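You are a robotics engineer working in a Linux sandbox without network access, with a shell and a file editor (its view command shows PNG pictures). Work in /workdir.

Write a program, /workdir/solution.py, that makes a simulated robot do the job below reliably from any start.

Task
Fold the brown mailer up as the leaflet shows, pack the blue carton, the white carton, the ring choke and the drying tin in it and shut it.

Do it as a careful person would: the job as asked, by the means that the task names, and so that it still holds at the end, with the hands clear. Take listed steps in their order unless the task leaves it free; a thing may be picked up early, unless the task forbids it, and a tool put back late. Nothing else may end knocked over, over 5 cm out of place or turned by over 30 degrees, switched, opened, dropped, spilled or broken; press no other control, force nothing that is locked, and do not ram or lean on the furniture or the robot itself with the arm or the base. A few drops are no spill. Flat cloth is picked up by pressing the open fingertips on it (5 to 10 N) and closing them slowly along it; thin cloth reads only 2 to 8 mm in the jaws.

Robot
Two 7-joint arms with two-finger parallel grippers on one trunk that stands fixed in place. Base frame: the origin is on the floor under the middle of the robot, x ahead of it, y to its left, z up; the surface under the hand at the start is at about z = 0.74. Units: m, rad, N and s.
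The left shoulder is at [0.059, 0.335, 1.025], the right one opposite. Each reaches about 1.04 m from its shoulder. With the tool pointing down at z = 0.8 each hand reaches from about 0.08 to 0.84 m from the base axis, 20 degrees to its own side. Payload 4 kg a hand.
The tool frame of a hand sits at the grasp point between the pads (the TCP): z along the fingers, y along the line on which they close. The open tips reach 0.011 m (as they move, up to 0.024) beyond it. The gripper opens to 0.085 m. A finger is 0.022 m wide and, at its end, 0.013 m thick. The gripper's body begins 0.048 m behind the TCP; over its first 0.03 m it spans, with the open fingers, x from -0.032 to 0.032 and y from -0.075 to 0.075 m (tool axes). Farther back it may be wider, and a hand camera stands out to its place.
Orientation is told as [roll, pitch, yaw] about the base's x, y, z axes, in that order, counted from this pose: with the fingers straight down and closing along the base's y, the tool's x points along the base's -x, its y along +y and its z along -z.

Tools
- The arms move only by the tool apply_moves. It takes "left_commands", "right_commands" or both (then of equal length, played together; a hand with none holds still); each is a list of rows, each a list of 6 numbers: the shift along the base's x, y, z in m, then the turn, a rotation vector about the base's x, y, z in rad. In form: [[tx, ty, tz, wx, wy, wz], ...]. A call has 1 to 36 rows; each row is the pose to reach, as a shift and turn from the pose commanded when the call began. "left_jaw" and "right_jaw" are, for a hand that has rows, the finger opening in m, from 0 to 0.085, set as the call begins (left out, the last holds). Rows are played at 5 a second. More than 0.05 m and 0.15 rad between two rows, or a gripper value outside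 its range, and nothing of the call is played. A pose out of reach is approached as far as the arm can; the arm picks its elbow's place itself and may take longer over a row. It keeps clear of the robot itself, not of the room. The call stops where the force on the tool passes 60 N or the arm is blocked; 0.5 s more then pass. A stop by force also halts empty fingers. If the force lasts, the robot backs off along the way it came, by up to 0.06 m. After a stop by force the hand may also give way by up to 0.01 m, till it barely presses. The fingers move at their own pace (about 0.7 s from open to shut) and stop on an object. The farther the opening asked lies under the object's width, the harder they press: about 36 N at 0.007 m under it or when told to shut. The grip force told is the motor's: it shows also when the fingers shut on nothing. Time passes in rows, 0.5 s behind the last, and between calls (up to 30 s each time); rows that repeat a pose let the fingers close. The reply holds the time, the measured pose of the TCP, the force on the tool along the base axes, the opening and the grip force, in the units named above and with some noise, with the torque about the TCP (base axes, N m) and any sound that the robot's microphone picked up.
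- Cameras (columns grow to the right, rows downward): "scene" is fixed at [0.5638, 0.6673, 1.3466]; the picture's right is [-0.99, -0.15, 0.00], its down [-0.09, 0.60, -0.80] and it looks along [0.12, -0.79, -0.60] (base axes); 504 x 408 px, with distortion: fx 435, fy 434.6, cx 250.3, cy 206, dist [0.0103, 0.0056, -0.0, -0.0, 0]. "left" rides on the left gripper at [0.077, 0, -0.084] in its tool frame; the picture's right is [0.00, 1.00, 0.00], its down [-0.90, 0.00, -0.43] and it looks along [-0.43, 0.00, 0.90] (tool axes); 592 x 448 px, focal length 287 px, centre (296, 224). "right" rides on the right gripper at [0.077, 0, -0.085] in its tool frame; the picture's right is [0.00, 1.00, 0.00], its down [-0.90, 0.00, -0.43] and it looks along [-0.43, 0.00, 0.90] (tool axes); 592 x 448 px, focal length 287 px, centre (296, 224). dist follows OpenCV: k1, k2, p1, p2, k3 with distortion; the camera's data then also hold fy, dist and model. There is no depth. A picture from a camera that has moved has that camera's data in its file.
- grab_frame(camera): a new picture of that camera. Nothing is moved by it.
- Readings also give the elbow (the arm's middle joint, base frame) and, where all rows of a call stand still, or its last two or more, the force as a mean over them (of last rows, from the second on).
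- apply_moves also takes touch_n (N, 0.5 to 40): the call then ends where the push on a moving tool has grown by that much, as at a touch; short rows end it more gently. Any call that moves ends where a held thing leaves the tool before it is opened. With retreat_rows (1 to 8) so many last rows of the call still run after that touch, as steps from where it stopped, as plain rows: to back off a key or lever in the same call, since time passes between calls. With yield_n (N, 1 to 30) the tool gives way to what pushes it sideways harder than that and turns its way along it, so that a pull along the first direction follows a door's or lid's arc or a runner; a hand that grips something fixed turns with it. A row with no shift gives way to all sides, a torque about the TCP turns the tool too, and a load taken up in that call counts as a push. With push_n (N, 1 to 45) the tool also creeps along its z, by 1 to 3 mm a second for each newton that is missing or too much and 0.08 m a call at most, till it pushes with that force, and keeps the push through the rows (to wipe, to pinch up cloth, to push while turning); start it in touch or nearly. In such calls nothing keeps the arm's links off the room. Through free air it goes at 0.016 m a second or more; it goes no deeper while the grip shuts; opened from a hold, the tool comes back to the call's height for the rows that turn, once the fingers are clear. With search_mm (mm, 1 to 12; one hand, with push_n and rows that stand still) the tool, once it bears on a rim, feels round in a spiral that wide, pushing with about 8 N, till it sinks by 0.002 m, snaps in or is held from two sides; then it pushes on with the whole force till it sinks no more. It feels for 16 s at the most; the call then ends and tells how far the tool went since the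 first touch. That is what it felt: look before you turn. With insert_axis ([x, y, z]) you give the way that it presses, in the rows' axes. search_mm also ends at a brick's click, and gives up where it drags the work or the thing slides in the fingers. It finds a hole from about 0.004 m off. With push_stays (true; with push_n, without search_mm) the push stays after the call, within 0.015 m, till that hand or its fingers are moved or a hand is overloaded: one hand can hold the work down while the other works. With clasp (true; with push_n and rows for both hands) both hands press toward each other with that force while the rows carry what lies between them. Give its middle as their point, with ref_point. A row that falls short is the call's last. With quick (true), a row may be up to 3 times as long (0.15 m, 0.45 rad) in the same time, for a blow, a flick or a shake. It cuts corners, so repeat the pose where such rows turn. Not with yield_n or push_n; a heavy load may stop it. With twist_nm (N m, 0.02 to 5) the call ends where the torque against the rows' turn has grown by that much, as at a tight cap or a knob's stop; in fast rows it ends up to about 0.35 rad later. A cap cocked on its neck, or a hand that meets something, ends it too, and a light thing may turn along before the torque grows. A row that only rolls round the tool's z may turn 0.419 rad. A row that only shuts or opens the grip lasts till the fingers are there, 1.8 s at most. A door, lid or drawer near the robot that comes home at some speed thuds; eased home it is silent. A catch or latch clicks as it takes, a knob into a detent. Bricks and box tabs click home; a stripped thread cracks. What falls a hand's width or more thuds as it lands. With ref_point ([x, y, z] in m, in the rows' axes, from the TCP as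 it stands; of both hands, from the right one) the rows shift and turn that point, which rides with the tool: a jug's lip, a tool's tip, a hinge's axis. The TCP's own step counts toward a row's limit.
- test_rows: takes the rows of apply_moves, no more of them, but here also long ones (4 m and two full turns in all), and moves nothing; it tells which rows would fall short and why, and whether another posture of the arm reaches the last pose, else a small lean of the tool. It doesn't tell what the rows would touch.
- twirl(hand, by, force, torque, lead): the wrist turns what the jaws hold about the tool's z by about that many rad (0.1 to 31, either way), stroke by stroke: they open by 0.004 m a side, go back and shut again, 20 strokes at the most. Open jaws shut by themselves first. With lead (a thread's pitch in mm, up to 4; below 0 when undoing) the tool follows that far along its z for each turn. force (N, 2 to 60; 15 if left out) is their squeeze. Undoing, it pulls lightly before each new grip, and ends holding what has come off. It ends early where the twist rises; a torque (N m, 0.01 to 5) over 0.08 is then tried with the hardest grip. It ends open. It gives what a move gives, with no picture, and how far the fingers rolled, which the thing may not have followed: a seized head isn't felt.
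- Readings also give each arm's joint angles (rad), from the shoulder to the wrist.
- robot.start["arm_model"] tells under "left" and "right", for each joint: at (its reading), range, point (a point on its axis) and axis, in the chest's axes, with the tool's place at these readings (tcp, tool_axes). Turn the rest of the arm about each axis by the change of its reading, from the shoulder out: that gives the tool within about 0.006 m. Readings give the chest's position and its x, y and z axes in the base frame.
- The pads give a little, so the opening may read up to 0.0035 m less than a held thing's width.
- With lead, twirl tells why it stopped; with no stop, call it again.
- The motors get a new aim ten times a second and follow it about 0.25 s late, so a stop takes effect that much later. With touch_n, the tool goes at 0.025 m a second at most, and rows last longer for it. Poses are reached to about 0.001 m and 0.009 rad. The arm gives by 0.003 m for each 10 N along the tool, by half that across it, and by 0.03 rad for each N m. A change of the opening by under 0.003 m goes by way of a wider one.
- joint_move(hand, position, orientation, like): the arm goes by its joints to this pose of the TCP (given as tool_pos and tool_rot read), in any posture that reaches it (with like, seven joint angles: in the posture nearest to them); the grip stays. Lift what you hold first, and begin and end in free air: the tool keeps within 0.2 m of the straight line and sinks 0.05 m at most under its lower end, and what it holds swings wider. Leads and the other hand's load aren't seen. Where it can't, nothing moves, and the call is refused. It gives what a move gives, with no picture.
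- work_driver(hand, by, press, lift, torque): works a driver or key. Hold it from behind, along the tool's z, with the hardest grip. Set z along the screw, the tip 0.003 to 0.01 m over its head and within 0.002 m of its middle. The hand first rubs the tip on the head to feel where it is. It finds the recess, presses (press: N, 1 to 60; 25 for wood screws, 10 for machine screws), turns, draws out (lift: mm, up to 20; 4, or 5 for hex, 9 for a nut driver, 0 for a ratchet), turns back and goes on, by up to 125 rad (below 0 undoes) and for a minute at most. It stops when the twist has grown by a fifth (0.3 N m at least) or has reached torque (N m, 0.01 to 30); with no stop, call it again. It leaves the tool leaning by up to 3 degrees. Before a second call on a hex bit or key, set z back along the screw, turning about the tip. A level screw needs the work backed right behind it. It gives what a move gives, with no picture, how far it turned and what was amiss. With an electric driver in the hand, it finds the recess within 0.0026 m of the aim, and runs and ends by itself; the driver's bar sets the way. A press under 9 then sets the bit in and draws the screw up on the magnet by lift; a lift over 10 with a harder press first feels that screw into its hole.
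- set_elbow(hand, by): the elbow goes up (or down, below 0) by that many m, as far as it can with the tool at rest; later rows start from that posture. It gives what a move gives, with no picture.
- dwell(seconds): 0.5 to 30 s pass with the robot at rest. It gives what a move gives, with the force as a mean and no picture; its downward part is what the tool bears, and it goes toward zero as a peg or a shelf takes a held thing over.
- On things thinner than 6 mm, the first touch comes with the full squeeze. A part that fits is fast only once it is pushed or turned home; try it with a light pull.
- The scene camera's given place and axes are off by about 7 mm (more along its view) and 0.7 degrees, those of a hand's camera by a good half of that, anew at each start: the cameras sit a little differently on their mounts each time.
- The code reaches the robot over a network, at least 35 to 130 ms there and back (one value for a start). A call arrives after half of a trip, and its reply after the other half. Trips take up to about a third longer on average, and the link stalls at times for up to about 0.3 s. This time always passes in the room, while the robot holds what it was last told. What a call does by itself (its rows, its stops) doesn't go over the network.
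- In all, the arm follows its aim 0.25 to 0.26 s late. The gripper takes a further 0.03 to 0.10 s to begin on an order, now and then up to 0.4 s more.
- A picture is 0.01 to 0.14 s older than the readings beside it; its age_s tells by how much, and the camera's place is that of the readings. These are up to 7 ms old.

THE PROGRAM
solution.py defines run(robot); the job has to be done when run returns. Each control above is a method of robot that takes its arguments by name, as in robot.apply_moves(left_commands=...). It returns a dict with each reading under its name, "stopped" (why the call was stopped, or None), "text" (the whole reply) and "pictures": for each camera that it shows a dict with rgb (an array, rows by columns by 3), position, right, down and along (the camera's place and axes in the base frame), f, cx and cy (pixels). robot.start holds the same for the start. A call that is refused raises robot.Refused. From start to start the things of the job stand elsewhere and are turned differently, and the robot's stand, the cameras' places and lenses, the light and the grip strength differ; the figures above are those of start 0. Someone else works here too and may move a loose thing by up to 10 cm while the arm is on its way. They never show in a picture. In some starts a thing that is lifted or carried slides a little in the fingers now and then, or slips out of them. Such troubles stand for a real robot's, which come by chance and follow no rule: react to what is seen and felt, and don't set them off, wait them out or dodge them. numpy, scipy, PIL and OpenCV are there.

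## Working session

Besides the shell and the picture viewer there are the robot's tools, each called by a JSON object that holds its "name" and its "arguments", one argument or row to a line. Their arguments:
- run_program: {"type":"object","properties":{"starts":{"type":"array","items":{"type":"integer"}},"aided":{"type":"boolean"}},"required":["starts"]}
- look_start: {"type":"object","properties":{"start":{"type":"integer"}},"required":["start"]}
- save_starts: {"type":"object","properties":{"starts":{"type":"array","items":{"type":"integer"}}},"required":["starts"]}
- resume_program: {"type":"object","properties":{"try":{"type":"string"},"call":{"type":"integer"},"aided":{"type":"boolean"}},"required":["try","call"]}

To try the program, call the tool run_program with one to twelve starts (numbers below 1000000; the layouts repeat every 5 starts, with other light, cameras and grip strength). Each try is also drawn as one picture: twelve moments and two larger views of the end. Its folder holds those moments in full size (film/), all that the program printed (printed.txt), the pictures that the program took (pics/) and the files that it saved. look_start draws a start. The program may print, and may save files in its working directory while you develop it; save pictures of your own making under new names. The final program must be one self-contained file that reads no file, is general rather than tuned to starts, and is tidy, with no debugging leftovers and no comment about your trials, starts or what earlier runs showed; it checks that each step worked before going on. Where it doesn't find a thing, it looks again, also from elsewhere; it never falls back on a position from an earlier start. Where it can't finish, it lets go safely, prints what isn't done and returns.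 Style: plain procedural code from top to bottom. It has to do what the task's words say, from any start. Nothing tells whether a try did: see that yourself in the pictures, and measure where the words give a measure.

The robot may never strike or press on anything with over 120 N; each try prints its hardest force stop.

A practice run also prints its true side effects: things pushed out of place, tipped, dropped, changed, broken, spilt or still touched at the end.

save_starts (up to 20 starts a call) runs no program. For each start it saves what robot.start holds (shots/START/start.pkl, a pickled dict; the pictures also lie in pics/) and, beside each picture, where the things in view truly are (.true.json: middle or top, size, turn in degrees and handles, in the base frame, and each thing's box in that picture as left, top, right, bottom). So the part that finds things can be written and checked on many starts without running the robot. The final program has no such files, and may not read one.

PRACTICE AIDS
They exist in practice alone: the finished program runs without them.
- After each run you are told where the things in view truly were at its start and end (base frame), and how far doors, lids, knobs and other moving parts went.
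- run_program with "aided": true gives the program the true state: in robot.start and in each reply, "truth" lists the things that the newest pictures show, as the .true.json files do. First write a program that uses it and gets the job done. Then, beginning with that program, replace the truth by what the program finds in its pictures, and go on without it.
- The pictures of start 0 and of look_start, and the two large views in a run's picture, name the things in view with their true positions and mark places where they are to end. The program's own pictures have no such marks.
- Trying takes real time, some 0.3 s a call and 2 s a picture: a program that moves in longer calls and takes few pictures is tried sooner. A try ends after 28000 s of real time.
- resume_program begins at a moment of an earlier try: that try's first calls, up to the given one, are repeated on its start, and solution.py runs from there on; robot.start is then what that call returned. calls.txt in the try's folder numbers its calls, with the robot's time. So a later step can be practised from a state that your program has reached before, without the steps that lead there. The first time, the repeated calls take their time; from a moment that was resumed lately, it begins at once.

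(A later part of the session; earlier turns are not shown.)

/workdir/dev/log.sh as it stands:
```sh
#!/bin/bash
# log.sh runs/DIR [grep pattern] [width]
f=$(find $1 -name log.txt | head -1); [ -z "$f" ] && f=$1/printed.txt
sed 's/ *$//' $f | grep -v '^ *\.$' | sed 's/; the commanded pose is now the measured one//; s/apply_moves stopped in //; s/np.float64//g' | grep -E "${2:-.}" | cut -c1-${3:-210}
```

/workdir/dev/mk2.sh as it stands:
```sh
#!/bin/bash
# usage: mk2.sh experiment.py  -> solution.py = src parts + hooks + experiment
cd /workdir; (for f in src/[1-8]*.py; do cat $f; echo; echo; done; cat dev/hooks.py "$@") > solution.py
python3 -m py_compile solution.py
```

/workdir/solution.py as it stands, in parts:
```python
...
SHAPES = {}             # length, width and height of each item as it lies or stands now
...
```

{"name": "run_program", "arguments": {
  "starts": [66,67,68,69,70,71,72,73],
  "aided": true
}}

```text
start 66: the program ran to its end; ended at 1257 s after 576 calls; force stops 0; side effects: none; picture: runs/052_start66/film.png
truly, at the start (base frame, m): brown mailer middle [0.608, -0.044, 0.741], turned -81.0 degrees; blue carton middle [0.581, -0.362, 0.751], turned -110.0 degrees; brown mailer inside top [0.612, -0.043, 0.743], turned -81.0 degrees; white carton middle [0.77, 0.188, 0.751], turned -76.0 degrees; ring choke middle [0.559, 0.285, 0.75], turned -83.0 degrees; drying tin middle [0.793, -0.295, 0.75], turned -68.0 degrees; brown mailer right front ear middle [0.542, -0.178, 0.741], turned to -0.0 degrees (shut 90.0, open 0.0); brown mailer right wall top middle [0.634, -0.202, 0.741], turned to 0.0 degrees (shut 90.0, open 0.0); brown mailer right inner wall middle [0.639, -0.233, 0.741], turned to 0.0 degrees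 (shut 90.0, open 0.0); brown mailer right outer wall middle [0.629, -0.17, 0.741], turned to -0.0 degrees (shut 90.0, open 0.0); brown mailer front wall middle [0.521, -0.058, 0.741], turned to 0.0 degrees (shut 90.0, open 0.0); brown mailer right back ear middle [0.713, -0.149, 0.741], turned to 0.0 degrees (shut 90.0, open 0.0); brown mailer left front ear middle [0.502, 0.061, 0.741], turned to -0.0 degrees (shut 90.0, open 0.0); brown mailer left inner wall middle [0.576, 0.145, 0.741], turned to 0.0 degrees (shut 90.0, open 0.0); brown mailer left wall top middle [0.582, 0.114, 0.741], turned to 0.0 degrees (shut 90.0, open 0.0); brown mailer left outer wall middle [0.587, 0.082, 0.741], turned to -0.0 degrees (shut 90.0, open 0.0)
truly, at the end (base frame, m): brown mailer middle [0.559, -0.001, 0.741], turned -90.0 degrees; blue carton middle [0.564, -0.055, 0.754], turned -176.0 degrees; brown mailer inside top [0.563, -0.001, 0.743], turned -90.0 degrees; white carton middle [0.563, 0.067, 0.761], turned 5.0 degrees; ring choke middle [0.541, 0.0, 0.753], turned -114.0 degrees; drying tin middle [0.602, -0.241, 0.757], turned 128.0 degrees; brown mailer right lid wing middle [0.621, -0.109, 0.858], turned to 0.0 degrees (shut 90.0, open 0.0); brown mailer left lid wing middle [0.621, 0.107, 0.858], turned to 1.0 degrees (shut 90.0, open 0.0); brown mailer right wall top middle [0.559, -0.096, 0.799], turned to 93.1 degrees (shut 90.0, open 0.0); brown mailer left wall top middle [0.559, 0.094, 0.799], turned to 92.8 degrees (shut 90.0, open 0.0); brown mailer right outer wall middle [0.559, -0.099, 0.771], turned to 89.5 degrees (shut 90.0, open 0.0); brown mailer left outer wall middle [0.559, 0.098, 0.771], turned to 89.5 degrees (shut 90.0, open 0.0); brown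 mailer right back ear middle [0.593, -0.096, 0.77], turned to 89.5 degrees (shut 90.0, open 0.0); brown mailer left back ear middle [0.593, 0.094, 0.77], turned to 89.5 degrees (shut 90.0, open 0.0); brown mailer right inner wall middle [0.559, -0.092, 0.771], turned to 86.2 degrees (shut 90.0, open 0.0); brown mailer left inner wall middle [0.559, 0.09, 0.771], turned to 86.5 degrees (shut 90.0, open 0.0)
truly, parts that move: brown mailer right front ear turns from 90 (shut) to 0 (open) degrees: -0 at the start, -0 to 158.9 on the way, 89.5 at the end; brown mailer right wall top turns from 90 (shut) to 0 (open) degrees: 0 at the start, 0 to 99 on the way, 93.1 at the end; brown mailer right inner wall turns from 90 (shut) to 0 (open) degrees: 0 at the start, 0 to 109.5 on the way, 86.2 at the end; brown mailer right outer wall turns from 90 (shut) to 0 (open) degrees: -0 at the start, -0.1 to 90.5 on the way, 89.5 at the end; brown mailer front wall turns from 90 (shut) to 0 (open) degrees: 0 at the start, -3.7 to 123 on the way, 87.7 at the end; brown mailer right back ear turns from 90 (shut) to 0 (open) degrees: 0 at the start, -1.1 to 151.9 on the way, 89.5 at the end; brown mailer left front ear turns from 90 (shut) to 0 (open) degrees: -0 at the start, -0 to 159.4 on the way, 89.5 at the end; brown mailer left inner wall turns from 90 (shut) to 0 (open) degrees: 0 at the start, 0 to 108.9 on the way, 86.5 at the end
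ing to pack the blue carton: (stood).
Trying to pack the blue carton: the fingers missed the blue carton.
Trying to pack the blue carton: (dropped).
Trying to pack the white carton: (stood).
Trying to pack the white carton: (dropped).
Trying to pack the ring choke: (stood).
Trying to pack the drying tin: (stood).
Trying to pack the drying tin: the drying tin does not lie as it did.
Trying to pack the drying tin: the drying tin does not lie as it did.
Trying to pack the drying tin: the drying tin does not lie as it did.
Trying to pack the drying tin: the drying tin does not lie as it did.
Trying to pack the drying tin: the drying tin did not get to its place.
Trying to pack the drying tin: the drying tin did not get to its place.
Trying to pack the drying tin: the drying tin does not lie as it did.
Not done: pack the drying tin, fold in the right wing, fold in the left wing, shut the lid.

start 67: the program ran to its end; ended at 769 s after 341 calls; force stops 0; side effects: none; picture: runs/052_start67/film.png
truly, at the start (base frame, m): brown mailer middle [0.602, 0.003, 0.741], turned -96.0 degrees; blue carton middle [0.609, -0.319, 0.751], turned -85.0 degrees; brown mailer inside top [0.606, 0.002, 0.743], turned -96.0 degrees; white carton middle [0.649, 0.289, 0.751], turned -58.0 degrees; ring choke middle [0.727, 0.217, 0.75], turned -57.0 degrees; drying tin middle [0.731, -0.298, 0.75], turned -84.0 degrees; brown mailer left front ear middle [0.529, 0.133, 0.741], turned to -0.0 degrees (shut 90.0, open 0.0); brown mailer left wall top middle [0.62, 0.162, 0.741], turned to 0.0 degrees (shut 90.0, open 0.0); brown mailer left outer wall middle [0.616, 0.13, 0.741], turned to -0.0 degrees (shut 90.0, open 0.0); brown mailer left inner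 wall middle [0.623, 0.193, 0.741], turned to 0.0 degrees (shut 90.0, open 0.0); brown mailer front wall middle [0.515, 0.012, 0.741], turned to 0.0 degrees (shut 90.0, open 0.0); brown mailer right inner wall middle [0.581, -0.188, 0.741], turned to 0.0 degrees (shut 90.0, open 0.0); brown mailer right wall top middle [0.585, -0.156, 0.741], turned to 0.0 degrees (shut 90.0, open 0.0); brown mailer right front ear middle [0.503, -0.108, 0.741], turned to -0.0 degrees (shut 90.0, open 0.0); brown mailer left back ear middle [0.702, 0.114, 0.741], turned to 0.0 degrees (shut 90.0, open 0.0); brown mailer right outer wall middle [0.588, -0.124, 0.741], turned to -0.0 degrees (shut 90.0, open 0.0)
truly, at the end (base frame, m): brown mailer middle [0.602, -0.009, 0.741], turned -67.0 degrees; blue carton middle [0.6, -0.239, 0.768], turned -134.0 degrees; brown mailer inside top [0.606, -0.007, 0.743], turned -67.0 degrees; white carton middle [0.649, 0.289, 0.751], turned -58.0 degrees; ring choke middle [0.727, 0.217, 0.75], turned -57.0 degrees; drying tin middle [0.731, -0.298, 0.75], turned -84.0 degrees; brown mailer left lid wing middle [0.62, 0.116, 0.858], turned to 0.9 degrees (shut 90.0, open 0.0); brown mailer left wall top middle [0.566, 0.079, 0.799], turned to 93.2 degrees (shut 90.0, open 0.0); brown mailer right lid wing middle [0.704, -0.084, 0.858], turned to 0.0 degrees (shut 90.0, open 0.0); brown mailer left outer wall middle [0.564, 0.082, 0.771], turned to 89.5 degrees (shut 90.0, open 0.0); brown mailer left back ear middle [0.597, 0.092, 0.77], turned to 89.5 degrees (shut 90.0, open 0.0); brown mailer left inner wall middle [0.567, 0.075, 0.771], turned to 86.1 degrees (shut 90.0, open 0.0); brown mailer left front ear middle [0.534, 0.066, 0.77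], turned to 89.5 degrees (shut 90.0, open 0.0); brown mailer right wall top middle [0.639, -0.097, 0.799], turned to 93.4 degrees (shut 90.0, open 0.0); brown mailer tuck flap middle [0.666, 0.018, 0.939], turned to -0.0 degrees (shut 90.0, open 0.0); brown mailer right outer wall middle [0.64, -0.1, 0.771], turned to 89.5 degrees (shut 90.0, open 0.0)
truly, parts that move: brown mailer left front ear turns from 90 (shut) to 0 (open) degrees: -0 at the start, -0 to 159.9 on the way, 89.5 at the end; brown mailer left wall top turns from 90 (shut) to 0 (open) degrees: 0 at the start, 0 to 99.2 on the way, 93.2 at the end; brown mailer left outer wall turns from 90 (shut) to 0 (open) degrees: -0 at the start, -0 to 90.5 on the way, 89.5 at the end; brown mailer left inner wall turns from 90 (shut) to 0 (open) degrees: 0 at the start, 0 to 108.4 on the way, 86.1 at the end; brown mailer front wall turns from 90 (shut) to 0 (open) degrees: 0 at the start, -3.8 to 122.1 on the way, 87.8 at the end; brown mailer right inner wall turns from 90 (shut) to 0 (open) degrees: 0 at the start, 0 to 109.5 on the way, 85.9 at the end; brown mailer right wall top turns from 90 (shut) to 0 (open) degrees: 0 at the start, -0.1 to 99.1 on the way, 93.4 at the end; brown mailer right front ear turns from 90 (shut) to 0 (open) degrees: -0 at the start, -0 to 152.9 on the way, 89.5 at the end
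Trying to pack the blue carton: (stood).
Trying to pack the blue carton: the blue carton did not get to its place.
Trying to pack the blue carton: the blue carton did not get to its place.
Trying to pack the blue carton: the blue carton did not get to its place.
Trying to pack the blue carton: the blue carton did not get to its place.
Trying to pack the blue carton: a hand did not get through: right hand out of reach, approached as far as the 
Trying to pack the blue carton: a hand did not get through: right hand out of reach, approached as far as the 
Trying to pack the blue carton: a hand did not get through: right hand out of reach, approached as far as the 
Not done: pack the blue carton, pack the white carton, pack the ring choke, pack the drying tin, fold in the r

start 68: the program ran to its end; ended at 1060 s after 464 calls; force stops 0; side effects: none; picture: runs/052_start68/film.png
truly, at the start (base frame, m): brown mailer middle [0.608, 0.032, 0.741], turned -82.0 degrees; blue carton middle [0.524, -0.219, 0.751], turned -78.0 degrees; brown mailer inside top [0.612, 0.033, 0.743], turned -82.0 degrees; white carton middle [0.835, 0.248, 0.751], turned -58.0 degrees; ring choke middle [0.612, 0.37, 0.75], turned -106.0 degrees; drying tin middle [0.772, -0.231, 0.75], turned -69.0 degrees; brown mailer right front ear middle [0.538, -0.099, 0.741], turned to -0.0 degrees (shut 90.0, open 0.0); brown mailer right inner wall middle [0.634, -0.158, 0.741], turned to 0.0 degrees (shut 90.0, open 0.0); brown mailer left inner wall middle [0.582, 0.222, 0.741], turned to 0.0 degrees (shut 90.0, open 0.0); brown mailer right wall top middle [0.629, -0.126, 0.741], turned to 0.0 degrees (shut 90.0, open 0.0); brown mailer left wall top middle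 [0.586, 0.191, 0.741], turned to 0.0 degrees (shut 90.0, open 0.0); brown mailer right outer wall middle [0.625, -0.094, 0.741], turned to -0.0 degrees (shut 90.0, open 0.0); brown mailer left outer wall middle [0.59, 0.159, 0.741], turned to -0.0 degrees (shut 90.0, open 0.0); brown mailer left front ear middle [0.505, 0.14, 0.741], turned to -0.0 degrees (shut 90.0, open 0.0); brown mailer left back ear middle [0.677, 0.164, 0.741], turned to 0.0 degrees (shut 90.0, open 0.0); brown mailer front wall middle [0.521, 0.02, 0.741], turned to 0.0 degrees (shut 90.0, open 0.0)
truly, at the end (base frame, m): brown mailer middle [0.553, 0.004, 0.741], turned -89.0 degrees; blue carton middle [0.559, -0.051, 0.754], turned -175.0 degrees; brown mailer inside top [0.557, 0.004, 0.743], turned -89.0 degrees; white carton middle [0.557, 0.061, 0.754], turned 1.0 degrees; ring choke middle [0.591, 0.233, 0.759], turned 61.0 degrees; drying tin middle [0.772, -0.231, 0.75], turned -69.0 degrees; brown mailer left lid wing middle [0.612, 0.113, 0.858], turned to 0.5 degrees (shut 90.0, open 0.0); brown mailer right lid wing middle [0.616, -0.104, 0.858], turned to 0.0 degrees (shut 90.0, open 0.0); brown mailer right wall top middle [0.554, -0.091, 0.799], turned to 93.9 degrees (shut 90.0, open 0.0); brown mailer left wall top middle [0.551, 0.099, 0.799], turned to 93.1 degrees (shut 90.0, open 0.0); brown mailer right outer wall middle [0.554, -0.095, 0.771], turned to 89.5 degrees (shut 90.0, open 0.0); brown mailer left outer wall middle [0.551, 0.102, 0.771], turned to 89.5 degrees (shut 90.0, open 0.0); brown mailer left back ear middle [0.584, 0.099, 0.77], turned to 89.5 degrees (shut 90.0, open 0.0); brown mailer left inner wall middle [0.551, 0.095, 0.771], turned to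 86.2 degrees (shut 90.0, open 0.0); brown mailer left front ear middle [0.517, 0.098, 0.77], turned to 89.5 degrees (shut 90.0, open 0.0); brown mailer tuck flap middle [0.616, 0.005, 0.94], turned to -0.0 degrees (shut 90.0, open 0.0)
truly, parts that move: brown mailer right front ear turns from 90 (shut) to 0 (open) degrees: -0 at the start, -0 to 161.1 on the way, 89.5 at the end; brown mailer right inner wall turns from 90 (shut) to 0 (open) degrees: 0 at the start, 0 to 109.5 on the way, 85.3 at the end; brown mailer left inner wall turns from 90 (shut) to 0 (open) degrees: 0 at the start, 0 to 109.2 on the way, 86.2 at the end; brown mailer right wall top turns from 90 (shut) to 0 (open) degrees: 0 at the start, -0.1 to 99 on the way, 93.9 at the end; brown mailer left wall top turns from 90 (shut) to 0 (open) degrees: 0 at the start, 0 to 99.1 on the way, 93.1 at the end; brown mailer right outer wall turns from 90 (shut) to 0 (open) degrees: -0 at the start, -0 to 90.5 on the way, 89.5 at the end; brown mailer left outer wall turns from 90 (shut) to 0 (open) degrees: -0 at the start, -0 to 90.5 on the way, 89.5 at the end; brown mailer left front ear turns from 90 (shut) to 0 (open) degrees: -0 at the start, -0 to 156 on the way, 89.5 at the end
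Trying to pack the blue carton: (stood).
Trying to pack the white carton: (dropped).
Trying to pack the white carton: (dropped).
Trying to pack the ring choke: (stood).
Trying to pack the ring choke: the ring choke does not lie as it did.
Trying to pack the ring choke: the ring choke does not lie as it did.
Trying to pack the ring choke: the ring choke does not lie as it did.
Trying to pack the ring choke: the ring choke does not lie as it did.
Trying to pack the ring choke: the ring choke does not lie as it did.
Trying to pack the ring choke: the ring choke does not lie as it did.
Trying to pack the ring choke: the ring choke does not lie as it did.
Not done: pack the ring choke, pack the drying tin, fold in the right wing, fold in the left wing, shut the li

start 69: the program ran to its end; ended at 1116 s after 511 calls; force stops 0; side effects: none; picture: runs/052_start69/film.png
truly, at the start (base frame, m): brown mailer middle [0.623, -0.051, 0.741], turned -75.0 degrees; blue carton middle [0.657, -0.328, 0.751], turned -86.0 degrees; brown mailer inside top [0.627, -0.05, 0.743], turned -75.0 degrees; white carton middle [0.665, 0.294, 0.751], turned -85.0 degrees; ring choke middle [0.595, 0.332, 0.75], turned -82.0 degrees; drying tin middle [0.754, -0.322, 0.75], turned -123.0 degrees; brown mailer left inner wall middle [0.572, 0.134, 0.741], turned to 0.0 degrees (shut 90.0, open 0.0); brown mailer left wall top middle [0.58, 0.103, 0.741], turned to 0.0 degrees (shut 90.0, open 0.0); brown mailer right front ear middle [0.572, -0.191, 0.741], turned to -0.0 degrees (shut 90.0, open 0.0); brown mailer left outer wall middle [0.589, 0.072, 0.741], turned to -0.0 degrees (shut 90.0, open 0.0); brown mailer left front ear middle [0.507, 0.043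, 0.741], turned to -0.0 degrees (shut 90.0, open 0.0); brown mailer front wall middle [0.538, -0.074, 0.741], turned to 0.0 degrees (shut 90.0, open 0.0); brown mailer left back ear middle [0.674, 0.089, 0.741], turned to 0.0 degrees (shut 90.0, open 0.0); brown mailer right outer wall middle [0.657, -0.174, 0.741], turned to -0.0 degrees (shut 90.0, open 0.0); brown mailer right wall top middle [0.666, -0.205, 0.741], turned to 0.0 degrees (shut 90.0, open 0.0); brown mailer right inner wall middle [0.674, -0.235, 0.741], turned to 0.0 degrees (shut 90.0, open 0.0)
truly, at the end (base frame, m): brown mailer right wall top middle [0.552, -0.103, 0.799], turned to 92.8 degrees (shut 90.0, open 0.0); brown mailer left wall top middle [0.552, 0.088, 0.799], turned to 93.0 degrees (shut 90.0, open 0.0); brown mailer left outer wall middle [0.552, 0.091, 0.771], turned to 89.5 degrees (shut 90.0, open 0.0); brown mailer right outer wall middle [0.552, -0.106, 0.771], turned to 89.5 degrees (shut 90.0, open 0.0); brown mailer left lid wing middle [0.552, 0.08, 0.776], turned to 89.1 degrees (shut 90.0, open 0.0); brown mailer right lid wing middle [0.552, -0.095, 0.776], turned to 89.4 degrees (shut 90.0, open 0.0); brown mailer left inner wall middle [0.552, 0.084, 0.771], turned to 86.3 degrees (shut 90.0, open 0.0); brown mailer lid middle [0.552, -0.007, 0.797], turned to 91.0 degrees (shut 90.0, open 0.0); brown mailer back wall middle [0.611, -0.007, 0.771], turned to 91.3 degrees (shut 90.0, open 0.0); brown mailer tuck flap middle [0.496, -0.007, 0.769], turned to 88.5 degrees (shut 90.0, open 0.0); brown mailer front wall middle [0.492, -0.007, 0.77], turned to 87.2 degrees (shut 90.0, open 0.0)
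truly, parts that move: brown mailer left inner wall turns from 90 (shut) to 0 (open) degrees: 0 at the start, 0 to 108.4 on the way, 86.3 at the end; brown mailer left wall top turns from 90 (shut) to 0 (open) degrees: 0 at the start, -0.2 to 98.7 on the way, 93 at the end; brown mailer right front ear turns from 90 (shut) to 0 (open) degrees: -0 at the start, -0 to 158.4 on the way, 89.5 at the end; brown mailer left outer wall turns from 90 (shut) to 0 (open) degrees: -0 at the start, -0 to 90.5 on the way, 89.5 at the end; brown mailer left front ear turns from 90 (shut) to 0 (open) degrees: -0 at the start, -0 to 159.6 on the way, 89.5 at the end; brown mailer front wall turns from 90 (shut) to 0 (open) degrees: 0 at the start, -3.6 to 122.5 on the way, 87.2 at the end; brown mailer left back ear turns from 90 (shut) to 0 (open) degrees: 0 at the start, -4.3 to 150.9 on the way, 89.5 at the end; brown mailer right outer wall turns from 90 (shut) to 0 (open) degrees: -0 at the start, -0 to 90.5 on the way, 89.5 at the end
Trying to pack the blue carton: (stood).
Trying to pack the white carton: the fingers missed the white carton.
Trying to pack the white carton: (dropped).
Trying to pack the white carton: (dropped).
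Trying to pack the ring choke: (dropped).
Trying to pack the drying tin: (stood).
The mailer is folded, packed and shut.

start 70: the program ran to its end; ended at 1093 s after 496 calls; force stops 0; side effects: none; picture: runs/052_start70/film.png
truly, at the start (base frame, m): brown mailer middle [0.61, -0.042, 0.741], turned -94.0 degrees; blue carton middle [0.639, -0.344, 0.751], turned -59.0 degrees; brown mailer inside top [0.614, -0.042, 0.743], turned -94.0 degrees; white carton middle [0.701, 0.284, 0.751], turned -94.0 degrees; ring choke middle [0.54, 0.217, 0.75], turned -106.0 degrees; drying tin middle [0.724, -0.274, 0.75], turned -81.0 degrees; brown mailer left front ear middle [0.532, 0.085, 0.741], turned to -0.0 degrees (shut 90.0, open 0.0); brown mailer left inner wall middle [0.624, 0.149, 0.741], turned to 0.0 degrees (shut 90.0, open 0.0); brown mailer left wall top middle [0.621, 0.118, 0.741], turned to 0.0 degrees (shut 90.0, open 0.0); brown mailer left outer wall middle [0.619, 0.085, 0.741], turned to -0.0 degrees (shut 90.0, open 0.0); brown mailer right front ear middle [0.514, -0.156, 0.741], turned to -0.0 degrees (shut 90.0, open 0.0); brown mailer right inner wall middle [0.596, -0.233, 0.741], turned to 0.0 degrees (shut 90.0, open 0.0); brown mailer right wall top middle [0.598, -0.201, 0.741], turned to 0.0 degrees (shut 90.0, open 0.0); brown mailer front wall middle [0.522, -0.035, 0.741], turned to 0.0 degrees (shut 90.0, open 0.0); brown mailer left back ear middle [0.705, 0.073, 0.741], turned to 0.0 degrees (shut 90.0, open 0.0); brown mailer right outer wall middle [0.6, -0.169, 0.741], turned to -0.0 degrees (shut 90.0, open 0.0)
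truly, at the end (base frame, m): brown mailer right wall top middle [0.561, -0.1, 0.799], turned to 92.6 degrees (shut 90.0, open 0.0); brown mailer left wall top middle [0.564, 0.09, 0.799], turned to 93.9 degrees (shut 90.0, open 0.0); brown mailer right outer wall middle [0.561, -0.103, 0.771], turned to 89.5 degrees (shut 90.0, open 0.0); brown mailer left outer wall middle [0.564, 0.094, 0.771], turned to 89.5 degrees (shut 90.0, open 0.0); brown mailer right lid wing middle [0.56, -0.092, 0.779], turned to 88.8 degrees (shut 90.0, open 0.0); brown mailer left lid wing middle [0.563, 0.082, 0.779], turned to 88.9 degrees (shut 90.0, open 0.0); brown mailer left inner wall middle [0.564, 0.086, 0.771], turned to 85.4 degrees (shut 90.0, open 0.0); brown mailer lid middle [0.563, -0.005, 0.8], turned to 88.3 degrees (shut 90.0, open 0.0); brown mailer back wall middle [0.621, -0.006, 0.771], turned to 91.3 degrees (shut 90.0, open 0.0); brown mailer tuck flap middle [0.506, -0.004, 0.775], turned to 91.0 degrees (shut 90.0, open 0.0); brown mailer front wall middle [0.502, -0.004, 0.77], turned to 86.8 degrees (shut 90.0, open 0.0)
truly, parts that move: brown mailer left front ear turns from 90 (shut) to 0 (open) degrees: -0 at the start, -0 to 162.9 on the way, 89.5 at the end; brown mailer left inner wall turns from 90 (shut) to 0 (open) degrees: 0 at the start, 0 to 109.7 on the way, 85.4 at the end; brown mailer left wall top turns from 90 (shut) to 0 (open) degrees: 0 at the start, -0.1 to 99 on the way, 93.9 at the end; brown mailer left outer wall turns from 90 (shut) to 0 (open) degrees: -0 at the start, -0 to 90.4 on the way, 89.5 at the end; brown mailer right front ear turns from 90 (shut) to 0 (open) degrees: -0 at the start, -0 to 155.7 on the way, 89.5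 at the end; brown mailer right inner wall turns from 90 (shut) to 0 (open) degrees: 0 at the start, 0 to 109.5 on the way, 86.7 at the end; brown mailer right wall top turns from 90 (shut) to 0 (open) degrees: 0 at the start, 0 to 99 on the way, 92.6 at the end; brown mailer front wall turns from 90 (shut) to 0 (open) degrees: 0 at the start, -3.8 to 118.7 on the way, 86.8 at the end
Trying to pack the blue carton: (dropped).
Trying to pack the blue carton: the blue carton did not get to its place.
Trying to pack the blue carton: (dropped).
Trying to pack the ring choke: (dropped).
Trying to pack the ring choke: (dropped).
Trying to pack the drying tin: (stood).
Trying to pack the drying tin: (dropped).
The mailer is folded, packed and shut.

start 71: the program ran to its end; ended at 1220 s after 577 calls; force stops 0; side effects: none; picture: runs/052_start71/film.png
truly, at the start (base frame, m): brown mailer middle [0.608, -0.044, 0.741], turned -81.0 degrees; blue carton middle [0.581, -0.362, 0.751], turned -110.0 degrees; brown mailer inside top [0.612, -0.043, 0.743], turned -81.0 degrees; white carton middle [0.77, 0.188, 0.751], turned -76.0 degrees; ring choke middle [0.559, 0.285, 0.75], turned -83.0 degrees; drying tin middle [0.793, -0.295, 0.75], turned -68.0 degrees; brown mailer right front ear middle [0.542, -0.178, 0.741], turned to -0.0 degrees (shut 90.0, open 0.0); brown mailer right wall top middle [0.634, -0.202, 0.741], turned to 0.0 degrees (shut 90.0, open 0.0); brown mailer right inner wall middle [0.639, -0.233, 0.741], turned to 0.0 degrees (shut 90.0, open 0.0); brown mailer right outer wall middle [0.629, -0.17, 0.741], turned to -0.0 degrees (shut 90.0, open 0.0); brown mailer front wall middle [0.521, -0.058, 0.741], turned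 to 0.0 degrees (shut 90.0, open 0.0); brown mailer left inner wall middle [0.576, 0.145, 0.741], turned to 0.0 degrees (shut 90.0, open 0.0); brown mailer left wall top middle [0.582, 0.114, 0.741], turned to 0.0 degrees (shut 90.0, open 0.0); brown mailer left front ear middle [0.502, 0.061, 0.741], turned to -0.0 degrees (shut 90.0, open 0.0); brown mailer left outer wall middle [0.587, 0.082, 0.741], turned to -0.0 degrees (shut 90.0, open 0.0); brown mailer right back ear middle [0.713, -0.149, 0.741], turned to 0.0 degrees (shut 90.0, open 0.0)
truly, at the end (base frame, m): brown mailer middle [0.555, -0.006, 0.741], turned -89.0 degrees; blue carton middle [0.559, -0.062, 0.754], turned 1.0 degrees; brown mailer inside top [0.559, -0.006, 0.743], turned -89.0 degrees; white carton middle [0.559, 0.062, 0.761], turned -5.0 degrees; ring choke middle [0.535, 0.054, 0.789], turned 143.0 degrees; drying tin middle [0.603, -0.228, 0.757], turned 125.0 degrees; brown mailer left lid wing middle [0.614, 0.104, 0.858], turned to 0.8 degrees (shut 90.0, open 0.0); brown mailer right lid wing middle [0.62, -0.113, 0.858], turned to 0.0 degrees (shut 90.0, open 0.0); brown mailer right wall top middle [0.557, -0.101, 0.799], turned to 94.2 degrees (shut 90.0, open 0.0); brown mailer left wall top middle [0.553, 0.089, 0.799], turned to 93.1 degrees (shut 90.0, open 0.0); brown mailer right outer wall middle [0.557, -0.104, 0.771], turned to 89.5 degrees (shut 90.0, open 0.0); brown mailer left outer wall middle [0.552, 0.093, 0.771], turned to 89.5 degrees (shut 90.0, open 0.0); brown mailer left back ear middle [0.586, 0.09, 0.77], turned to 89.5 degrees (shut 90.0, open 0.0); brown mailer right inner wall middle [0.557, -0.097, 0.77], turned to 85.0 degrees (shut 90.0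, open 0.0); brown mailer left inner wall middle [0.553, 0.086, 0.771], turned to 86.2 degrees (shut 90.0, open 0.0); brown mailer right front ear middle [0.523, -0.102, 0.77], turned to 89.5 degrees (shut 90.0, open 0.0)
truly, parts that move: brown mailer right front ear turns from 90 (shut) to 0 (open) degrees: -0 at the start, -0 to 157.9 on the way, 89.5 at the end; brown mailer right wall top turns from 90 (shut) to 0 (open) degrees: 0 at the start, 0 to 99.2 on the way, 94.2 at the end; brown mailer right inner wall turns from 90 (shut) to 0 (open) degrees: 0 at the start, 0 to 110.1 on the way, 85 at the end; brown mailer right outer wall turns from 90 (shut) to 0 (open) degrees: -0 at the start, -0 to 90.5 on the way, 89.5 at the end; brown mailer front wall turns from 90 (shut) to 0 (open) degrees: 0 at the start, -3.8 to 122.9 on the way, 87.5 at the end; brown mailer left inner wall turns from 90 (shut) to 0 (open) degrees: 0 at the start, 0 to 109.2 on the way, 86.2 at the end; brown mailer left wall top turns from 90 (shut) to 0 (open) degrees: 0 at the start, -0.2 to 99 on the way, 93.1 at the end; brown mailer left front ear turns from 90 (shut) to 0 (open) degrees: -0 at the start, -0 to 158.4 on the way, 89.5 at the end
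Trying to pack the blue carton: (stood).
Trying to pack the blue carton: (dropped).
Trying to pack the white carton: (stood).
Trying to pack the white carton: (dropped).
Trying to pack the ring choke: (dropped).
Trying to pack the ring choke: (dropped).
Trying to pack the drying tin: (stood).
Trying to pack the drying tin: the drying tin is nowhere to be seen.
Trying to pack the drying tin: the drying tin does not lie as it did.
Trying to pack the drying tin: the drying tin is nowhere to be seen.
Trying to pack the drying tin: the drying tin is nowhere to be seen.
Trying to pack the drying tin: the drying tin is nowhere to be seen.
Trying to pack the drying tin: the drying tin does not lie as it did.
Trying to pack the drying tin: the drying tin is nowhere to be seen.
Not done: pack the drying tin, fold in the right wing, fold in the left wing, shut the lid.

start 72: the program ran to its end; ended at 868 s after 400 calls; force stops 0; side effects: none; picture: runs/052_start72/film.png
truly, at the start (base frame, m): brown mailer middle [0.602, 0.003, 0.741], turned -96.0 degrees; blue carton middle [0.609, -0.319, 0.751], turned -85.0 degrees; brown mailer inside top [0.606, 0.003, 0.743], turned -96.0 degrees; white carton middle [0.649, 0.29, 0.751], turned -58.0 degrees; ring choke middle [0.727, 0.218, 0.75], turned -57.0 degrees; drying tin middle [0.731, -0.297, 0.75], turned -84.0 degrees; brown mailer right front ear middle [0.503, -0.108, 0.741], turned to -0.0 degrees (shut 90.0, open 0.0); brown mailer left front ear middle [0.529, 0.133, 0.741], turned to -0.0 degrees (shut 90.0, open 0.0); brown mailer left inner wall middle [0.623, 0.194, 0.741], turned to 0.0 degrees (shut 90.0, open 0.0); brown mailer right wall top middle [0.585, -0.156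, 0.741], turned to 0.0 degrees (shut 90.0, open 0.0); brown mailer right inner wall middle [0.581, -0.187, 0.741], turned to 0.0 degrees (shut 90.0, open 0.0); brown mailer right outer wall middle [0.588, -0.124, 0.741], turned to -0.0 degrees (shut 90.0, open 0.0); brown mailer left wall top middle [0.62, 0.162, 0.741], turned to 0.0 degrees (shut 90.0, open 0.0); brown mailer left outer wall middle [0.616, 0.13, 0.741], turned to -0.0 degrees (shut 90.0, open 0.0); brown mailer front wall middle [0.515, 0.013, 0.741], turned to 0.0 degrees (shut 90.0, open 0.0); brown mailer right back ear middle [0.675, -0.127, 0.741], turned to 0.0 degrees (shut 90.0, open 0.0)
truly, at the end (base frame, m): brown mailer middle [0.561, 0.004, 0.741], turned -91.0 degrees; blue carton middle [0.562, -0.052, 0.754], turned -1.0 degrees; brown mailer inside top [0.565, 0.004, 0.743], turned -91.0 degrees; white carton middle [0.566, 0.056, 0.754], turned -1.0 degrees; ring choke middle [0.59, 0.237, 0.759], turned 39.0 degrees; drying tin middle [0.731, -0.297, 0.75], turned -84.0 degrees; brown mailer right lid wing middle [0.625, -0.105, 0.858], turned to 0.0 degrees (shut 90.0, open 0.0); brown mailer left lid wing middle [0.627, 0.112, 0.858], turned to 1.1 degrees (shut 90.0, open 0.0); brown mailer left wall top middle [0.562, 0.1, 0.799], turned to 93.4 degrees (shut 90.0, open 0.0); brown mailer right wall top middle [0.559, -0.091, 0.799], turned to 93.0 degrees (shut 90.0, open 0.0); brown mailer left outer wall middle [0.562, 0.103, 0.771], turned to 89.5 degrees (shut 90.0, open 0.0); brown mailer right outer wall middle [0.559, -0.094, 0.771], turned to 89.5 degrees (shut 90.0, open 0.0); brown mailer left back ear middle [0.596, 0.099, 0.771], turned to 89.5 degrees (shut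 90.0, open 0.0); brown mailer left inner wall middle [0.561, 0.096, 0.771], turned to 85.9 degrees (shut 90.0, open 0.0); brown mailer left front ear middle [0.527, 0.1, 0.77], turned to 89.5 degrees (shut 90.0, open 0.0); brown mailer tuck flap middle [0.631, 0.004, 0.939], turned to -0.0 degrees (shut 90.0, open 0.0)
truly, parts that move: brown mailer right front ear turns from 90 (shut) to 0 (open) degrees: -0 at the start, -0 to 155.1 on the way, 89.5 at the end; brown mailer left front ear turns from 90 (shut) to 0 (open) degrees: -0 at the start, -0 to 158 on the way, 89.5 at the end; brown mailer left inner wall turns from 90 (shut) to 0 (open) degrees: 0 at the start, 0 to 108.7 on the way, 85.9 at the end; brown mailer right wall top turns from 90 (shut) to 0 (open) degrees: 0 at the start, -0.2 to 99.1 on the way, 93 at the end; brown mailer right inner wall turns from 90 (shut) to 0 (open) degrees: 0 at the start, 0 to 109.3 on the way, 86.2 at the end; brown mailer right outer wall turns from 90 (shut) to 0 (open) degrees: -0 at the start, -0 to 90.5 on the way, 89.5 at the end; brown mailer left wall top turns from 90 (shut) to 0 (open) degrees: 0 at the start, -0.1 to 98.8 on the way, 93.4 at the end; brown mailer left outer wall turns from 90 (shut) to 0 (open) degrees: -0 at the start, -0.1 to 90.4 on the way, 89.5 at the end
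Trying to pack the white carton: (stood).
Trying to pack the white carton: (dropped).
Trying to pack the ring choke: (stood).
Trying to pack the ring choke: the ring choke does not lie as it did.
Trying to pack the ring choke: the ring choke does not lie as it did.
Trying to pack the ring choke: the ring choke does not lie as it did.
Trying to pack the ring choke: the ring choke does not lie as it did.
Trying to pack the ring choke: the ring choke does not lie as it did.
Trying to pack the ring choke: the ring choke does not lie as it did.
Trying to pack the ring choke: the ring choke does not lie as it did.
Not done: pack the ring choke, pack the drying tin, fold in the right wing, fold in the left wing, shut the li

start 73: the program ran to its end; ended at 1015 s after 469 calls; force stops 0; side effects: none; picture: runs/052_start73/film.png
truly, at the start (base frame, m): brown mailer middle [0.608, 0.032, 0.741], turned -82.0 degrees; blue carton middle [0.524, -0.219, 0.751], turned -78.0 degrees; brown mailer inside top [0.612, 0.033, 0.743], turned -82.0 degrees; white carton middle [0.835, 0.248, 0.751], turned -58.0 degrees; ring choke middle [0.612, 0.37, 0.75], turned -106.0 degrees; drying tin middle [0.772, -0.231, 0.75], turned -69.0 degrees; brown mailer right front ear middle [0.538, -0.099, 0.741], turned to -0.0 degrees (shut 90.0, open 0.0); brown mailer right wall top middle [0.629, -0.126, 0.741], turned to 0.0 degrees (shut 90.0, open 0.0); brown mailer right inner wall middle [0.634, -0.158, 0.741], turned to 0.0 degrees (shut 90.0, open 0.0); brown mailer right outer wall middle [0.625, -0.094, 0.741], turned to -0.0 degrees (shut 90.0, open 0.0); brown mailer left inner wall middle [0.582, 0.222, 0.741], turned to 0.0 degrees (shut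 90.0, open 0.0); brown mailer left front ear middle [0.505, 0.14, 0.741], turned to -0.0 degrees (shut 90.0, open 0.0); brown mailer left wall top middle [0.586, 0.191, 0.741], turned to 0.0 degrees (shut 90.0, open 0.0); brown mailer front wall middle [0.521, 0.02, 0.741], turned to 0.0 degrees (shut 90.0, open 0.0); brown mailer left outer wall middle [0.59, 0.159, 0.741], turned to -0.0 degrees (shut 90.0, open 0.0); brown mailer right back ear middle [0.71, -0.076, 0.741], turned to 0.0 degrees (shut 90.0, open 0.0)
truly, at the end (base frame, m): brown mailer middle [0.551, 0.001, 0.741], turned -91.0 degrees; blue carton middle [0.552, -0.054, 0.754], turned 178.0 degrees; brown mailer inside top [0.555, 0.001, 0.743], turned -91.0 degrees; white carton middle [0.554, 0.058, 0.754], turned -1.0 degrees; ring choke middle [0.593, 0.235, 0.759], turned 43.0 degrees; drying tin middle [0.772, -0.231, 0.75], turned -69.0 degrees; brown mailer left lid wing middle [0.618, 0.108, 0.858], turned to 0.6 degrees (shut 90.0, open 0.0); brown mailer right lid wing middle [0.613, -0.109, 0.858], turned to 0.0 degrees (shut 90.0, open 0.0); brown mailer right wall top middle [0.549, -0.094, 0.799], turned to 93.8 degrees (shut 90.0, open 0.0); brown mailer left wall top middle [0.553, 0.096, 0.799], turned to 93.6 degrees (shut 90.0, open 0.0); brown mailer right outer wall middle [0.548, -0.097, 0.771], turned to 89.5 degrees (shut 90.0, open 0.0); brown mailer left outer wall middle [0.554, 0.1, 0.771], turned to 89.5 degrees (shut 90.0, open 0.0); brown mailer right back ear middle [0.583, -0.095, 0.77], turned to 89.5 degrees (shut 90.0, open 0.0); brown mailer left back ear middle [0.588, 0.095, 0.77], turned to 89.5 degrees (shut 90.0, open 0.0); brown mailer right inner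 wall middle [0.549, -0.09, 0.771], turned to 85.5 degrees (shut 90.0, open 0.0); brown mailer left inner wall middle [0.553, 0.093, 0.771], turned to 85.7 degrees (shut 90.0, open 0.0)
truly, parts that move: brown mailer right front ear turns from 90 (shut) to 0 (open) degrees: -0 at the start, -0 to 157.1 on the way, 89.5 at the end; brown mailer right wall top turns from 90 (shut) to 0 (open) degrees: 0 at the start, -0.1 to 99.1 on the way, 93.8 at the end; brown mailer right inner wall turns from 90 (shut) to 0 (open) degrees: 0 at the start, 0 to 109.8 on the way, 85.5 at the end; brown mailer right outer wall turns from 90 (shut) to 0 (open) degrees: -0 at the start, -0 to 90.5 on the way, 89.5 at the end; brown mailer left inner wall turns from 90 (shut) to 0 (open) degrees: 0 at the start, 0 to 99.9 on the way, 85.7 at the end; brown mailer left front ear turns from 90 (shut) to 0 (open) degrees: -0 at the start, -0 to 158.9 on the way, 89.5 at the end; brown mailer left wall top turns from 90 (shut) to 0 (open) degrees: 0 at the start, -0.1 to 99 on the way, 93.6 at the end; brown mailer front wall turns from 90 (shut) to 0 (open) degrees: 0 at the start, -3.8 to 122.4 on the way, 88 at the end
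Trying to pack the blue carton: (dropped).
Trying to pack the blue carton: (dropped).
Trying to pack the white carton: (dropped).
Trying to pack the ring choke: (stood).
Trying to pack the ring choke: the ring choke does not lie as it did.
Trying to pack the ring choke: the ring choke does not lie as it did.
Trying to pack the ring choke: the ring choke does not lie as it did.
Trying to pack the ring choke: the ring choke does not lie as it did.
Trying to pack the ring choke: the ring choke does not lie as it did.
Trying to pack the ring choke: the ring choke does not lie as it did.
Trying to pack the ring choke: the ring choke does not lie as it did.
Not done: pack the ring choke, pack the drying tin, fold in the right wing, fold in the left wing, shut the li
```

```bash
cd /workdir; cp clean_047.py solution.py
for s in 66 67 68 69 70 71 72 73; do echo == $s; dev/log.sh runs/052_start$s 'DROP|PACKED' 120; done | sed 's/ carton\| choke\|drying //g'
```

```text
== 66
DROP stand blue [52, -238, 11] yaw -120.0 tilt 0
DROP at v=27 tilt -0 blue [2, -24, 14] yaw -179.0 tilt 0
PACKED blue [7.0, -56.0] 3 (56, 36, 22) true [5, -55, 14] yaw -176.0 tilt 0
DROP stand white [31, 243, 28] yaw 120.0 tilt 90
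DROP at v=79 tilt 0 white [4, 67, 21] yaw 5.0 tilt 90
PACKED white [17.0, 75.0] 18 (56, 36, 22) true [4, 67, 21] yaw 5.0 tilt 90
DROP stand ring [0, 334, 10] yaw -98.0 tilt 0
PACKED ring [-19.0, 1.0] 29 (40, 40, 20) true [-18, 0, 13] yaw -114.0 tilt 0
DROP stand tin [41, -233, 17] yaw 134.0 tilt 90
== 67
DROP stand blue [37, -238, 27] yaw 65.0 tilt 90
== 68
DROP stand blue [38, -241, 28] yaw -135.0 tilt 90
PACKED blue [6.0, -57.0] 4 (56, 36, 22) true [6, -55, 14] yaw -175.0 tilt 180
DROP at v=120 tilt 30 white [-2, 121, 11] yaw 8.0 tilt 0
DROP at v=47 tilt -0 white [5, 45, 14] yaw 1.0 tilt 0
PACKED white [11.0, 58.0] 3 (56, 36, 22) true [6, 57, 14] yaw 1.0 tilt 0
DROP stand ring [42, 229, 19] yaw 61.0 tilt 95
== 69
DROP stand blue [40, -234, 29] yaw -143.0 tilt 90
PACKED blue [7.0, -60.0] 3 (56, 36, 22) true [6, -58, 15] yaw 4.0 tilt 180
DROP at v=100 tilt 27 white [17, 158, 12] yaw -22.0 tilt 180
DROP at v=48 tilt -0 white [3, 47, 15] yaw -3.0 tilt 180
PACKED white [7.0, 49.0] -3 (56, 36, 22) true [4, 47, 15] yaw -3.0 tilt 180
DROP at v=102 tilt 26 ring [-8, 138, 20] yaw 131.0 tilt 96
PACKED ring [-17.0, 1.0] 15 (40, 40, 20) true [-17, 0, 14] yaw -150.0 tilt 0
DROP stand tin [62, -323, 11] yaw -149.0 tilt 180
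PACKED tin [28.0, -1.0] -1 (34, 34, 20) true [28, 0, 14] yaw -124.0 tilt 180
== 70
DROP at v=121 tilt -13 blue [4, -123, 11] yaw -4.0 tilt 0
DROP at v=61 tilt 0 blue [3, -61, 14] yaw 0.0 tilt 0
PACKED blue [4.0, -62.0] 0 (56, 36, 22) true [3, -61, 14] yaw 0.0 tilt 0
PACKED white [9.0, 57.0] -5 (56, 36, 22) true [9, 56, 14] yaw 174.0 tilt 0
DROP at v=148 tilt 6 ring [-16, 145, 10] yaw -120.0 tilt 0
DROP at v=54 tilt 0 ring [-37, 55, 22] yaw -112.0 tilt 96
PACKED ring [-41.0, 53.0] 86 (40, 20, 40) true [-37, 54, 22] yaw -112.0 tilt 96
DROP stand tin [41, -227, 17] yaw 149.0 tilt 90
DROP at v=88 tilt -0 tin [18, -72, 42] yaw -174.0 tilt 89
PACKED tin [34.0, -88.0] 168 (34, 20, 34) true [18, -72, 42] yaw -174.0 tilt 89
== 71
DROP stand blue [43, -234, 27] yaw -125.0 tilt 90
DROP at v=61 tilt 0 blue [4, -58, 13] yaw -1.0 tilt 180
PACKED blue [4.0, -58.0] -1 (56, 36, 22) true [3, -58, 13] yaw -1.0 tilt 180
DROP stand white [38, 240, 27] yaw 118.0 tilt 90
DROP at v=75 tilt 0 white [6, 67, 20] yaw -6.0 tilt 90
PACKED white [17.0, 72.0] 9 (56, 36, 22) true [6, 66, 20] yaw -6.0 tilt 90
DROP at v=113 tilt 29 ring [-68, 108, 18] yaw -154.0 tilt 95
DROP at v=61 tilt -0 ring [-18, 60, 48] yaw 143.0 tilt 0
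PACKED ring [-13.0, 64.0] 1 (40, 40, 20) true [-19, 60, 48] yaw 143.0 tilt 0
DROP stand tin [43, -224, 16] yaw 125.0 tilt 90
== 72
PACKED blue [3.0, -59.0] -2 (56, 36, 22) true [2, -57, 15] yaw -1.0 tilt 0
DROP stand white [33, 234, 29] yaw 122.0 tilt 90
DROP at v=91 tilt 0 white [5, 52, 15] yaw -1.0 tilt 0
PACKED white [14.0, 56.0] -1 (56, 36, 22) true [5, 52, 15] yaw -1.0 tilt 0
DROP stand ring [27, 233, 20] yaw 39.0 tilt 96
== 73
DROP at v=137 tilt 9 blue [4, -137, 10] yaw -178.0 tilt 0
DROP at v=40 tilt 0 blue [3, -40, 13] yaw 178.0 tilt 0
PACKED blue [3.0, -56.0] -3 (56, 36, 22) true [2, -57, 13] yaw 178.0 tilt 0
DROP at v=129 tilt -30 white [0, 128, 10] yaw 14.0 tilt 0
PACKED white [2.0, 57.0] 0 (56, 36, 22) true [2, 56, 13] yaw -1.0 tilt 0
DROP stand ring [35, 235, 18] yaw 43.0 tilt 95
```

```bash
cd /workdir; f(){ dev/log.sh runs/052_start$1 . 170 | sed -n "/$2/,\$p" | grep -v "LOOK\|limit" | sed 's/| [A-Z]\{1,3\}=.*//' | head -$3; }; f 67 'DROP stand' 32; echo; f 72 'DROP stand ring' 22; echo; f 66 'DROP stand drying' 45 | grep -v STEP
```

```text
DROP stand blue carton [37, -238, 27] yaw 65.0 tilt 90
Trying to pack the blue carton: (stood).
STEP [218] pack_item ['blue carton'] 1
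  see [228] blue carton 0.93 [597, -237, 156] (36, 22, 56) [  0.9   0.5 -89.4] tilt 90 z [0.74, 0.796]
  see [228] white carton 0.95 [652, 289, 123]  [2.6 0.3 0.6]
  see [228] ring choke 0.85 [726, 217, 6]  [-0.5  0.1  0. ]
  see [228] drying tin 0.89 [733, -298, 90]  [ 1.5 -0.2 -0. ]
  see [231] blue carton 0.94 [597, -238, 155] (36, 22, 56) [  0.6  -0.8 -89.6] tilt 90 z [0.74, 0.796]
[234] 528s picked blue carton | r [37, -239, 16] F[0.5, -0.7, 0.6] w35.8 e-0.29 
   !235 row 12 (right hand): the arm was blocked (upper arm on something outside) the right upper arm leant on something, up to 56 N:
   !235 apply_moves [0.2669, -0.6412, 1.2203]
   !236 set_elbow  right hand out of reach, approached as far as the arm can: row 1 the right upper arm leant on something, up to 12 N:
   !236 set_elbow [0.3259, -0.4999, 1.3072]
[238] 541s down | r [40, -239, 16] F[0.7, 0.5, 2.3] w35.8 e-0.19 
Trying to pack the blue carton: the blue carton did not get to its place.
STEP [240] pack_item ['blue carton'] 2
  see [250] blue carton 0.93 [600, -236, 155] (36, 22, 56) [  1.    0.3 -89.9] tilt 90 z [0.74, 0.796]
  see [250] white carton 0.95 [652, 289, 123]  [ 3.  -0.3  0.9]
  see [250] ring choke 0.83 [727, 218, 46]  [-0.2  1.  -0. ]
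  see [250] drying tin 0.88 [732, -298, 89]  [ 1.3 -0.3 -0. ]
  see [253] blue carton 0.93 [599, -238, 155] (36, 22, 56) [  0.3  -1.5 -89.9] tilt 90 z [0.74, 0.796]
[256] 582s picked blue carton | r [41, -238, 18] F[-0.4, 0.2, 0.4] w35.8 e-0.29 
   !257 row 12 (right hand): the arm was blocked (upper arm on something outside) the right upper arm leant on something, up to 59 N:
   !257 apply_moves [0.2635, -0.6414, 1.2175]
   !258 set_elbow  right hand out of reach, approached as far as the arm can: row 1 the right upper arm leant on something, up to 18 N:
   !258 set_elbow [0.3194, -0.5046, 1.3034]
   !260 row 7 (right hand): the force on the tool changed by as much as was asked; the commanded pose now lies on the row's lin
[260] 595s down | r [41, -238, 18] F[0.2, 0.5, 0.2] w35.8 e-0.45 
Trying to pack the blue carton: the blue carton did not get to its place.
STEP [262] pack_item ['blue carton'] 3
  see [272] blue carton 0.93 [600, -236, 156] (36, 22, 56) [0.3 0.7 1.1] tilt 90 z [0.74, 0.796]
  see [272] white carton 0.95 [651, 289, 121]  [ 2.   0.3 -0.5]

DROP stand ring choke [27, 233, 20] yaw 39.0 tilt 96
Trying to pack the ring choke: (stood).
STEP [305] pack_item ['ring choke'] 1
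  see [315] ring choke 0.80 [592, 239, 38] (40, 20, 40) [ 1.8  1.7 -0. ] tilt 96 z [0.738, 0.78]
  see [315] ring choke 0.56 [550, 42, 0]  [ -39.6 -195.    -0. ] tilt 96 z [0.738, 0.78]
  see [315] drying tin 0.82 [734, -298, 84]  [ 3.1 -1.2 -0. ]
Trying to pack the ring choke: the ring choke does not lie as it did.
STEP [318] pack_item ['ring choke'] 2
  see [328] ring choke 0.81 [591, 238, 38] (40, 20, 40) [ 1.4  1.5 -0. ] tilt 96 z [0.738, 0.78]
  see [328] ring choke 0.60 [551, 41, 32]  [ -39.  -196.1   -0. ] tilt 96 z [0.738, 0.78]
  see [328] drying tin 0.55 [588, 236, 27]  [-143.5  532.6   -0. ]
  see [328] drying tin 0.89 [735, -299, 90]  [ 3.8 -1.8 -0. ]
Trying to pack the ring choke: the ring choke does not lie as it did.
STEP [331] pack_item ['ring choke'] 3
  see [341] ring choke 0.81 [591, 238, 38] (40, 20, 40) [ 1.2  1.  -0. ] tilt 96 z [0.738, 0.78]
  see [341] ring choke 0.59 [550, 41, 33]  [ -39.7 -196.3   -0. ] tilt 96 z [0.738, 0.78]
  see [341] drying tin 0.56 [587, 235, 27]  [-144.   532.1   -0. ]
  see [341] drying tin 0.88 [734, -298, 85]  [ 2.7 -1.3 -0. ]
Trying to pack the ring choke: the ring choke does not lie as it did.
STEP [344] pack_item ['ring choke'] 4
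  see [354] ring choke 0.82 [592, 238, 38] (40, 20, 40) [ 1.6  1.4 -0. ] tilt 96 z [0.738, 0.78]
  see [354] ring choke 0.60 [550, 41, 32]  [ -39.7 -196.3   -0. ] tilt 96 z [0.738, 0.78]

DROP stand drying tin [41, -233, 17] yaw 134.0 tilt 90
Trying to pack the drying tin: (stood).
  see [473] drying tin 0.80 [603, -231, 144] (34, 20, 34) [3.2 2.  0. ] tilt 90 z [0.733, 0.78]
  see [476] drying tin 0.73 [598, -235, 17]  [-2.2 -2.4  0. ] tilt 90 z [0.733, 0.78]
Trying to pack the drying tin: the drying tin does not lie as it did.
  see [486] drying tin 0.81 [603, -231, 131] (34, 20, 34) [ 2.8  1.8 -0. ] tilt 90 z [0.733, 0.78]
  see [489] drying tin 0.76 [606, -232, 143] (34, 20, 34) [5.9 0.8 0. ] tilt 90 z [0.733, 0.78]
Trying to pack the drying tin: the drying tin does not lie as it did.
  see [499] drying tin 0.83 [602, -232, 135] (34, 20, 34) [2.2 1.5 0. ] tilt 90 z [0.733, 0.78]
  see [502] drying tin 0.72 [598, -236, 33]  [-2.1 -2.7  0. ] tilt 90 z [0.733, 0.78]
Trying to pack the drying tin: the drying tin does not lie as it did.
  see [512] drying tin 0.83 [603, -231, 135] (34, 20, 34) [2.8 2.2 0. ] tilt 90 z [0.733, 0.78]
  see [515] drying tin 0.84 [604, -233, 133] (34, 20, 34) [ 3.6 -0.1 -0. ] tilt 90 z [0.733, 0.78]
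Trying to pack the drying tin: the drying tin does not lie as it did.
  see [525] drying tin 0.81 [603, -232, 130] (34, 20, 34) [ 3.   1.2 -0. ] tilt 90 z [0.733, 0.78]
  see [528] drying tin 0.75 [597, -236, 129] (34, 20, 34) [-3.1 -3.1 -0. ] tilt 90 z [0.733, 0.78]
[531] 1154s picked drying tin | r [36, -235, 7] F[0.3, -0.4, 0.0] w33.3 e-0.27 
   !532 row 12 (right hand): the arm was blocked (upper arm on something outside) the right upper arm leant on something, up to 70 N:
   !532 apply_moves [0.3099, -0.6276, 1.193]
   !533 set_elbow stopped (right hand): the arm was blocked (upper arm on something outside) right hand out of reach, approached as far as the arm can: row 1 the right up
   !533 set_elbow [0.3086, -0.6271, 1.1873]
   !534 apply_moves  the right upper arm leant on something, up to 22 N:
   !535 row 10 (right hand): the force on the tool changed by as much as was asked; the commanded pose now lies on the row's li
[535] 1164s down | r [39, -240, 9] F[0.0, 0.6, 0.0] w33.3 e-0.27 
Trying to pack the drying tin: the drying tin did not get to its place.
  see [547] drying tin 0.78 [604, -235, 137] (34, 20, 34) [2.2 2.7 0. ] tilt 90 z [0.733, 0.78]
  see [550] drying tin 0.78 [599, -240, 127] (34, 20, 34) [-2.5 -1.9 -0. ] tilt 90 z [0.733, 0.78]
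[553] 1198s picked drying tin | r [40, -239, 7] F[0.2, 0.1, 0.0] w33.4 e-0.27 
   !554 row 12 (right hand): the arm was blocked (upper arm on something outside) the right upper arm leant on something, up to 48 N:
   !554 apply_moves [0.3108, -0.6251, 1.1879]
   !555 set_elbow  right hand out of reach, approached as far as the arm can: row 1 the right upper arm leant on something, up to 37 N:
   !555 set_elbow [0.3735, -0.4315, 1.2876]
   !557 row 10 (right hand): the force on the tool changed by as much as was asked; the commanded pose now lies on the row's li
[557] 1212s down | r [40, -243, 7] F[-0.3, 0.0, 0.7] w33.4 e-0.16 
Trying to pack the drying tin: the drying tin did not get to its place.
  see [569] drying tin 0.81 [606, -239, 131] (34, 20, 34) [3.5 1.8 0. ] tilt 90 z [0.733, 0.78]
  see [572] drying tin 0.71 [600, -243, 47]  [-2.5 -1.8 -0. ] tilt 90 z [0.733, 0.78]
Trying to pack the drying tin: the drying tin does not lie as it did.
```

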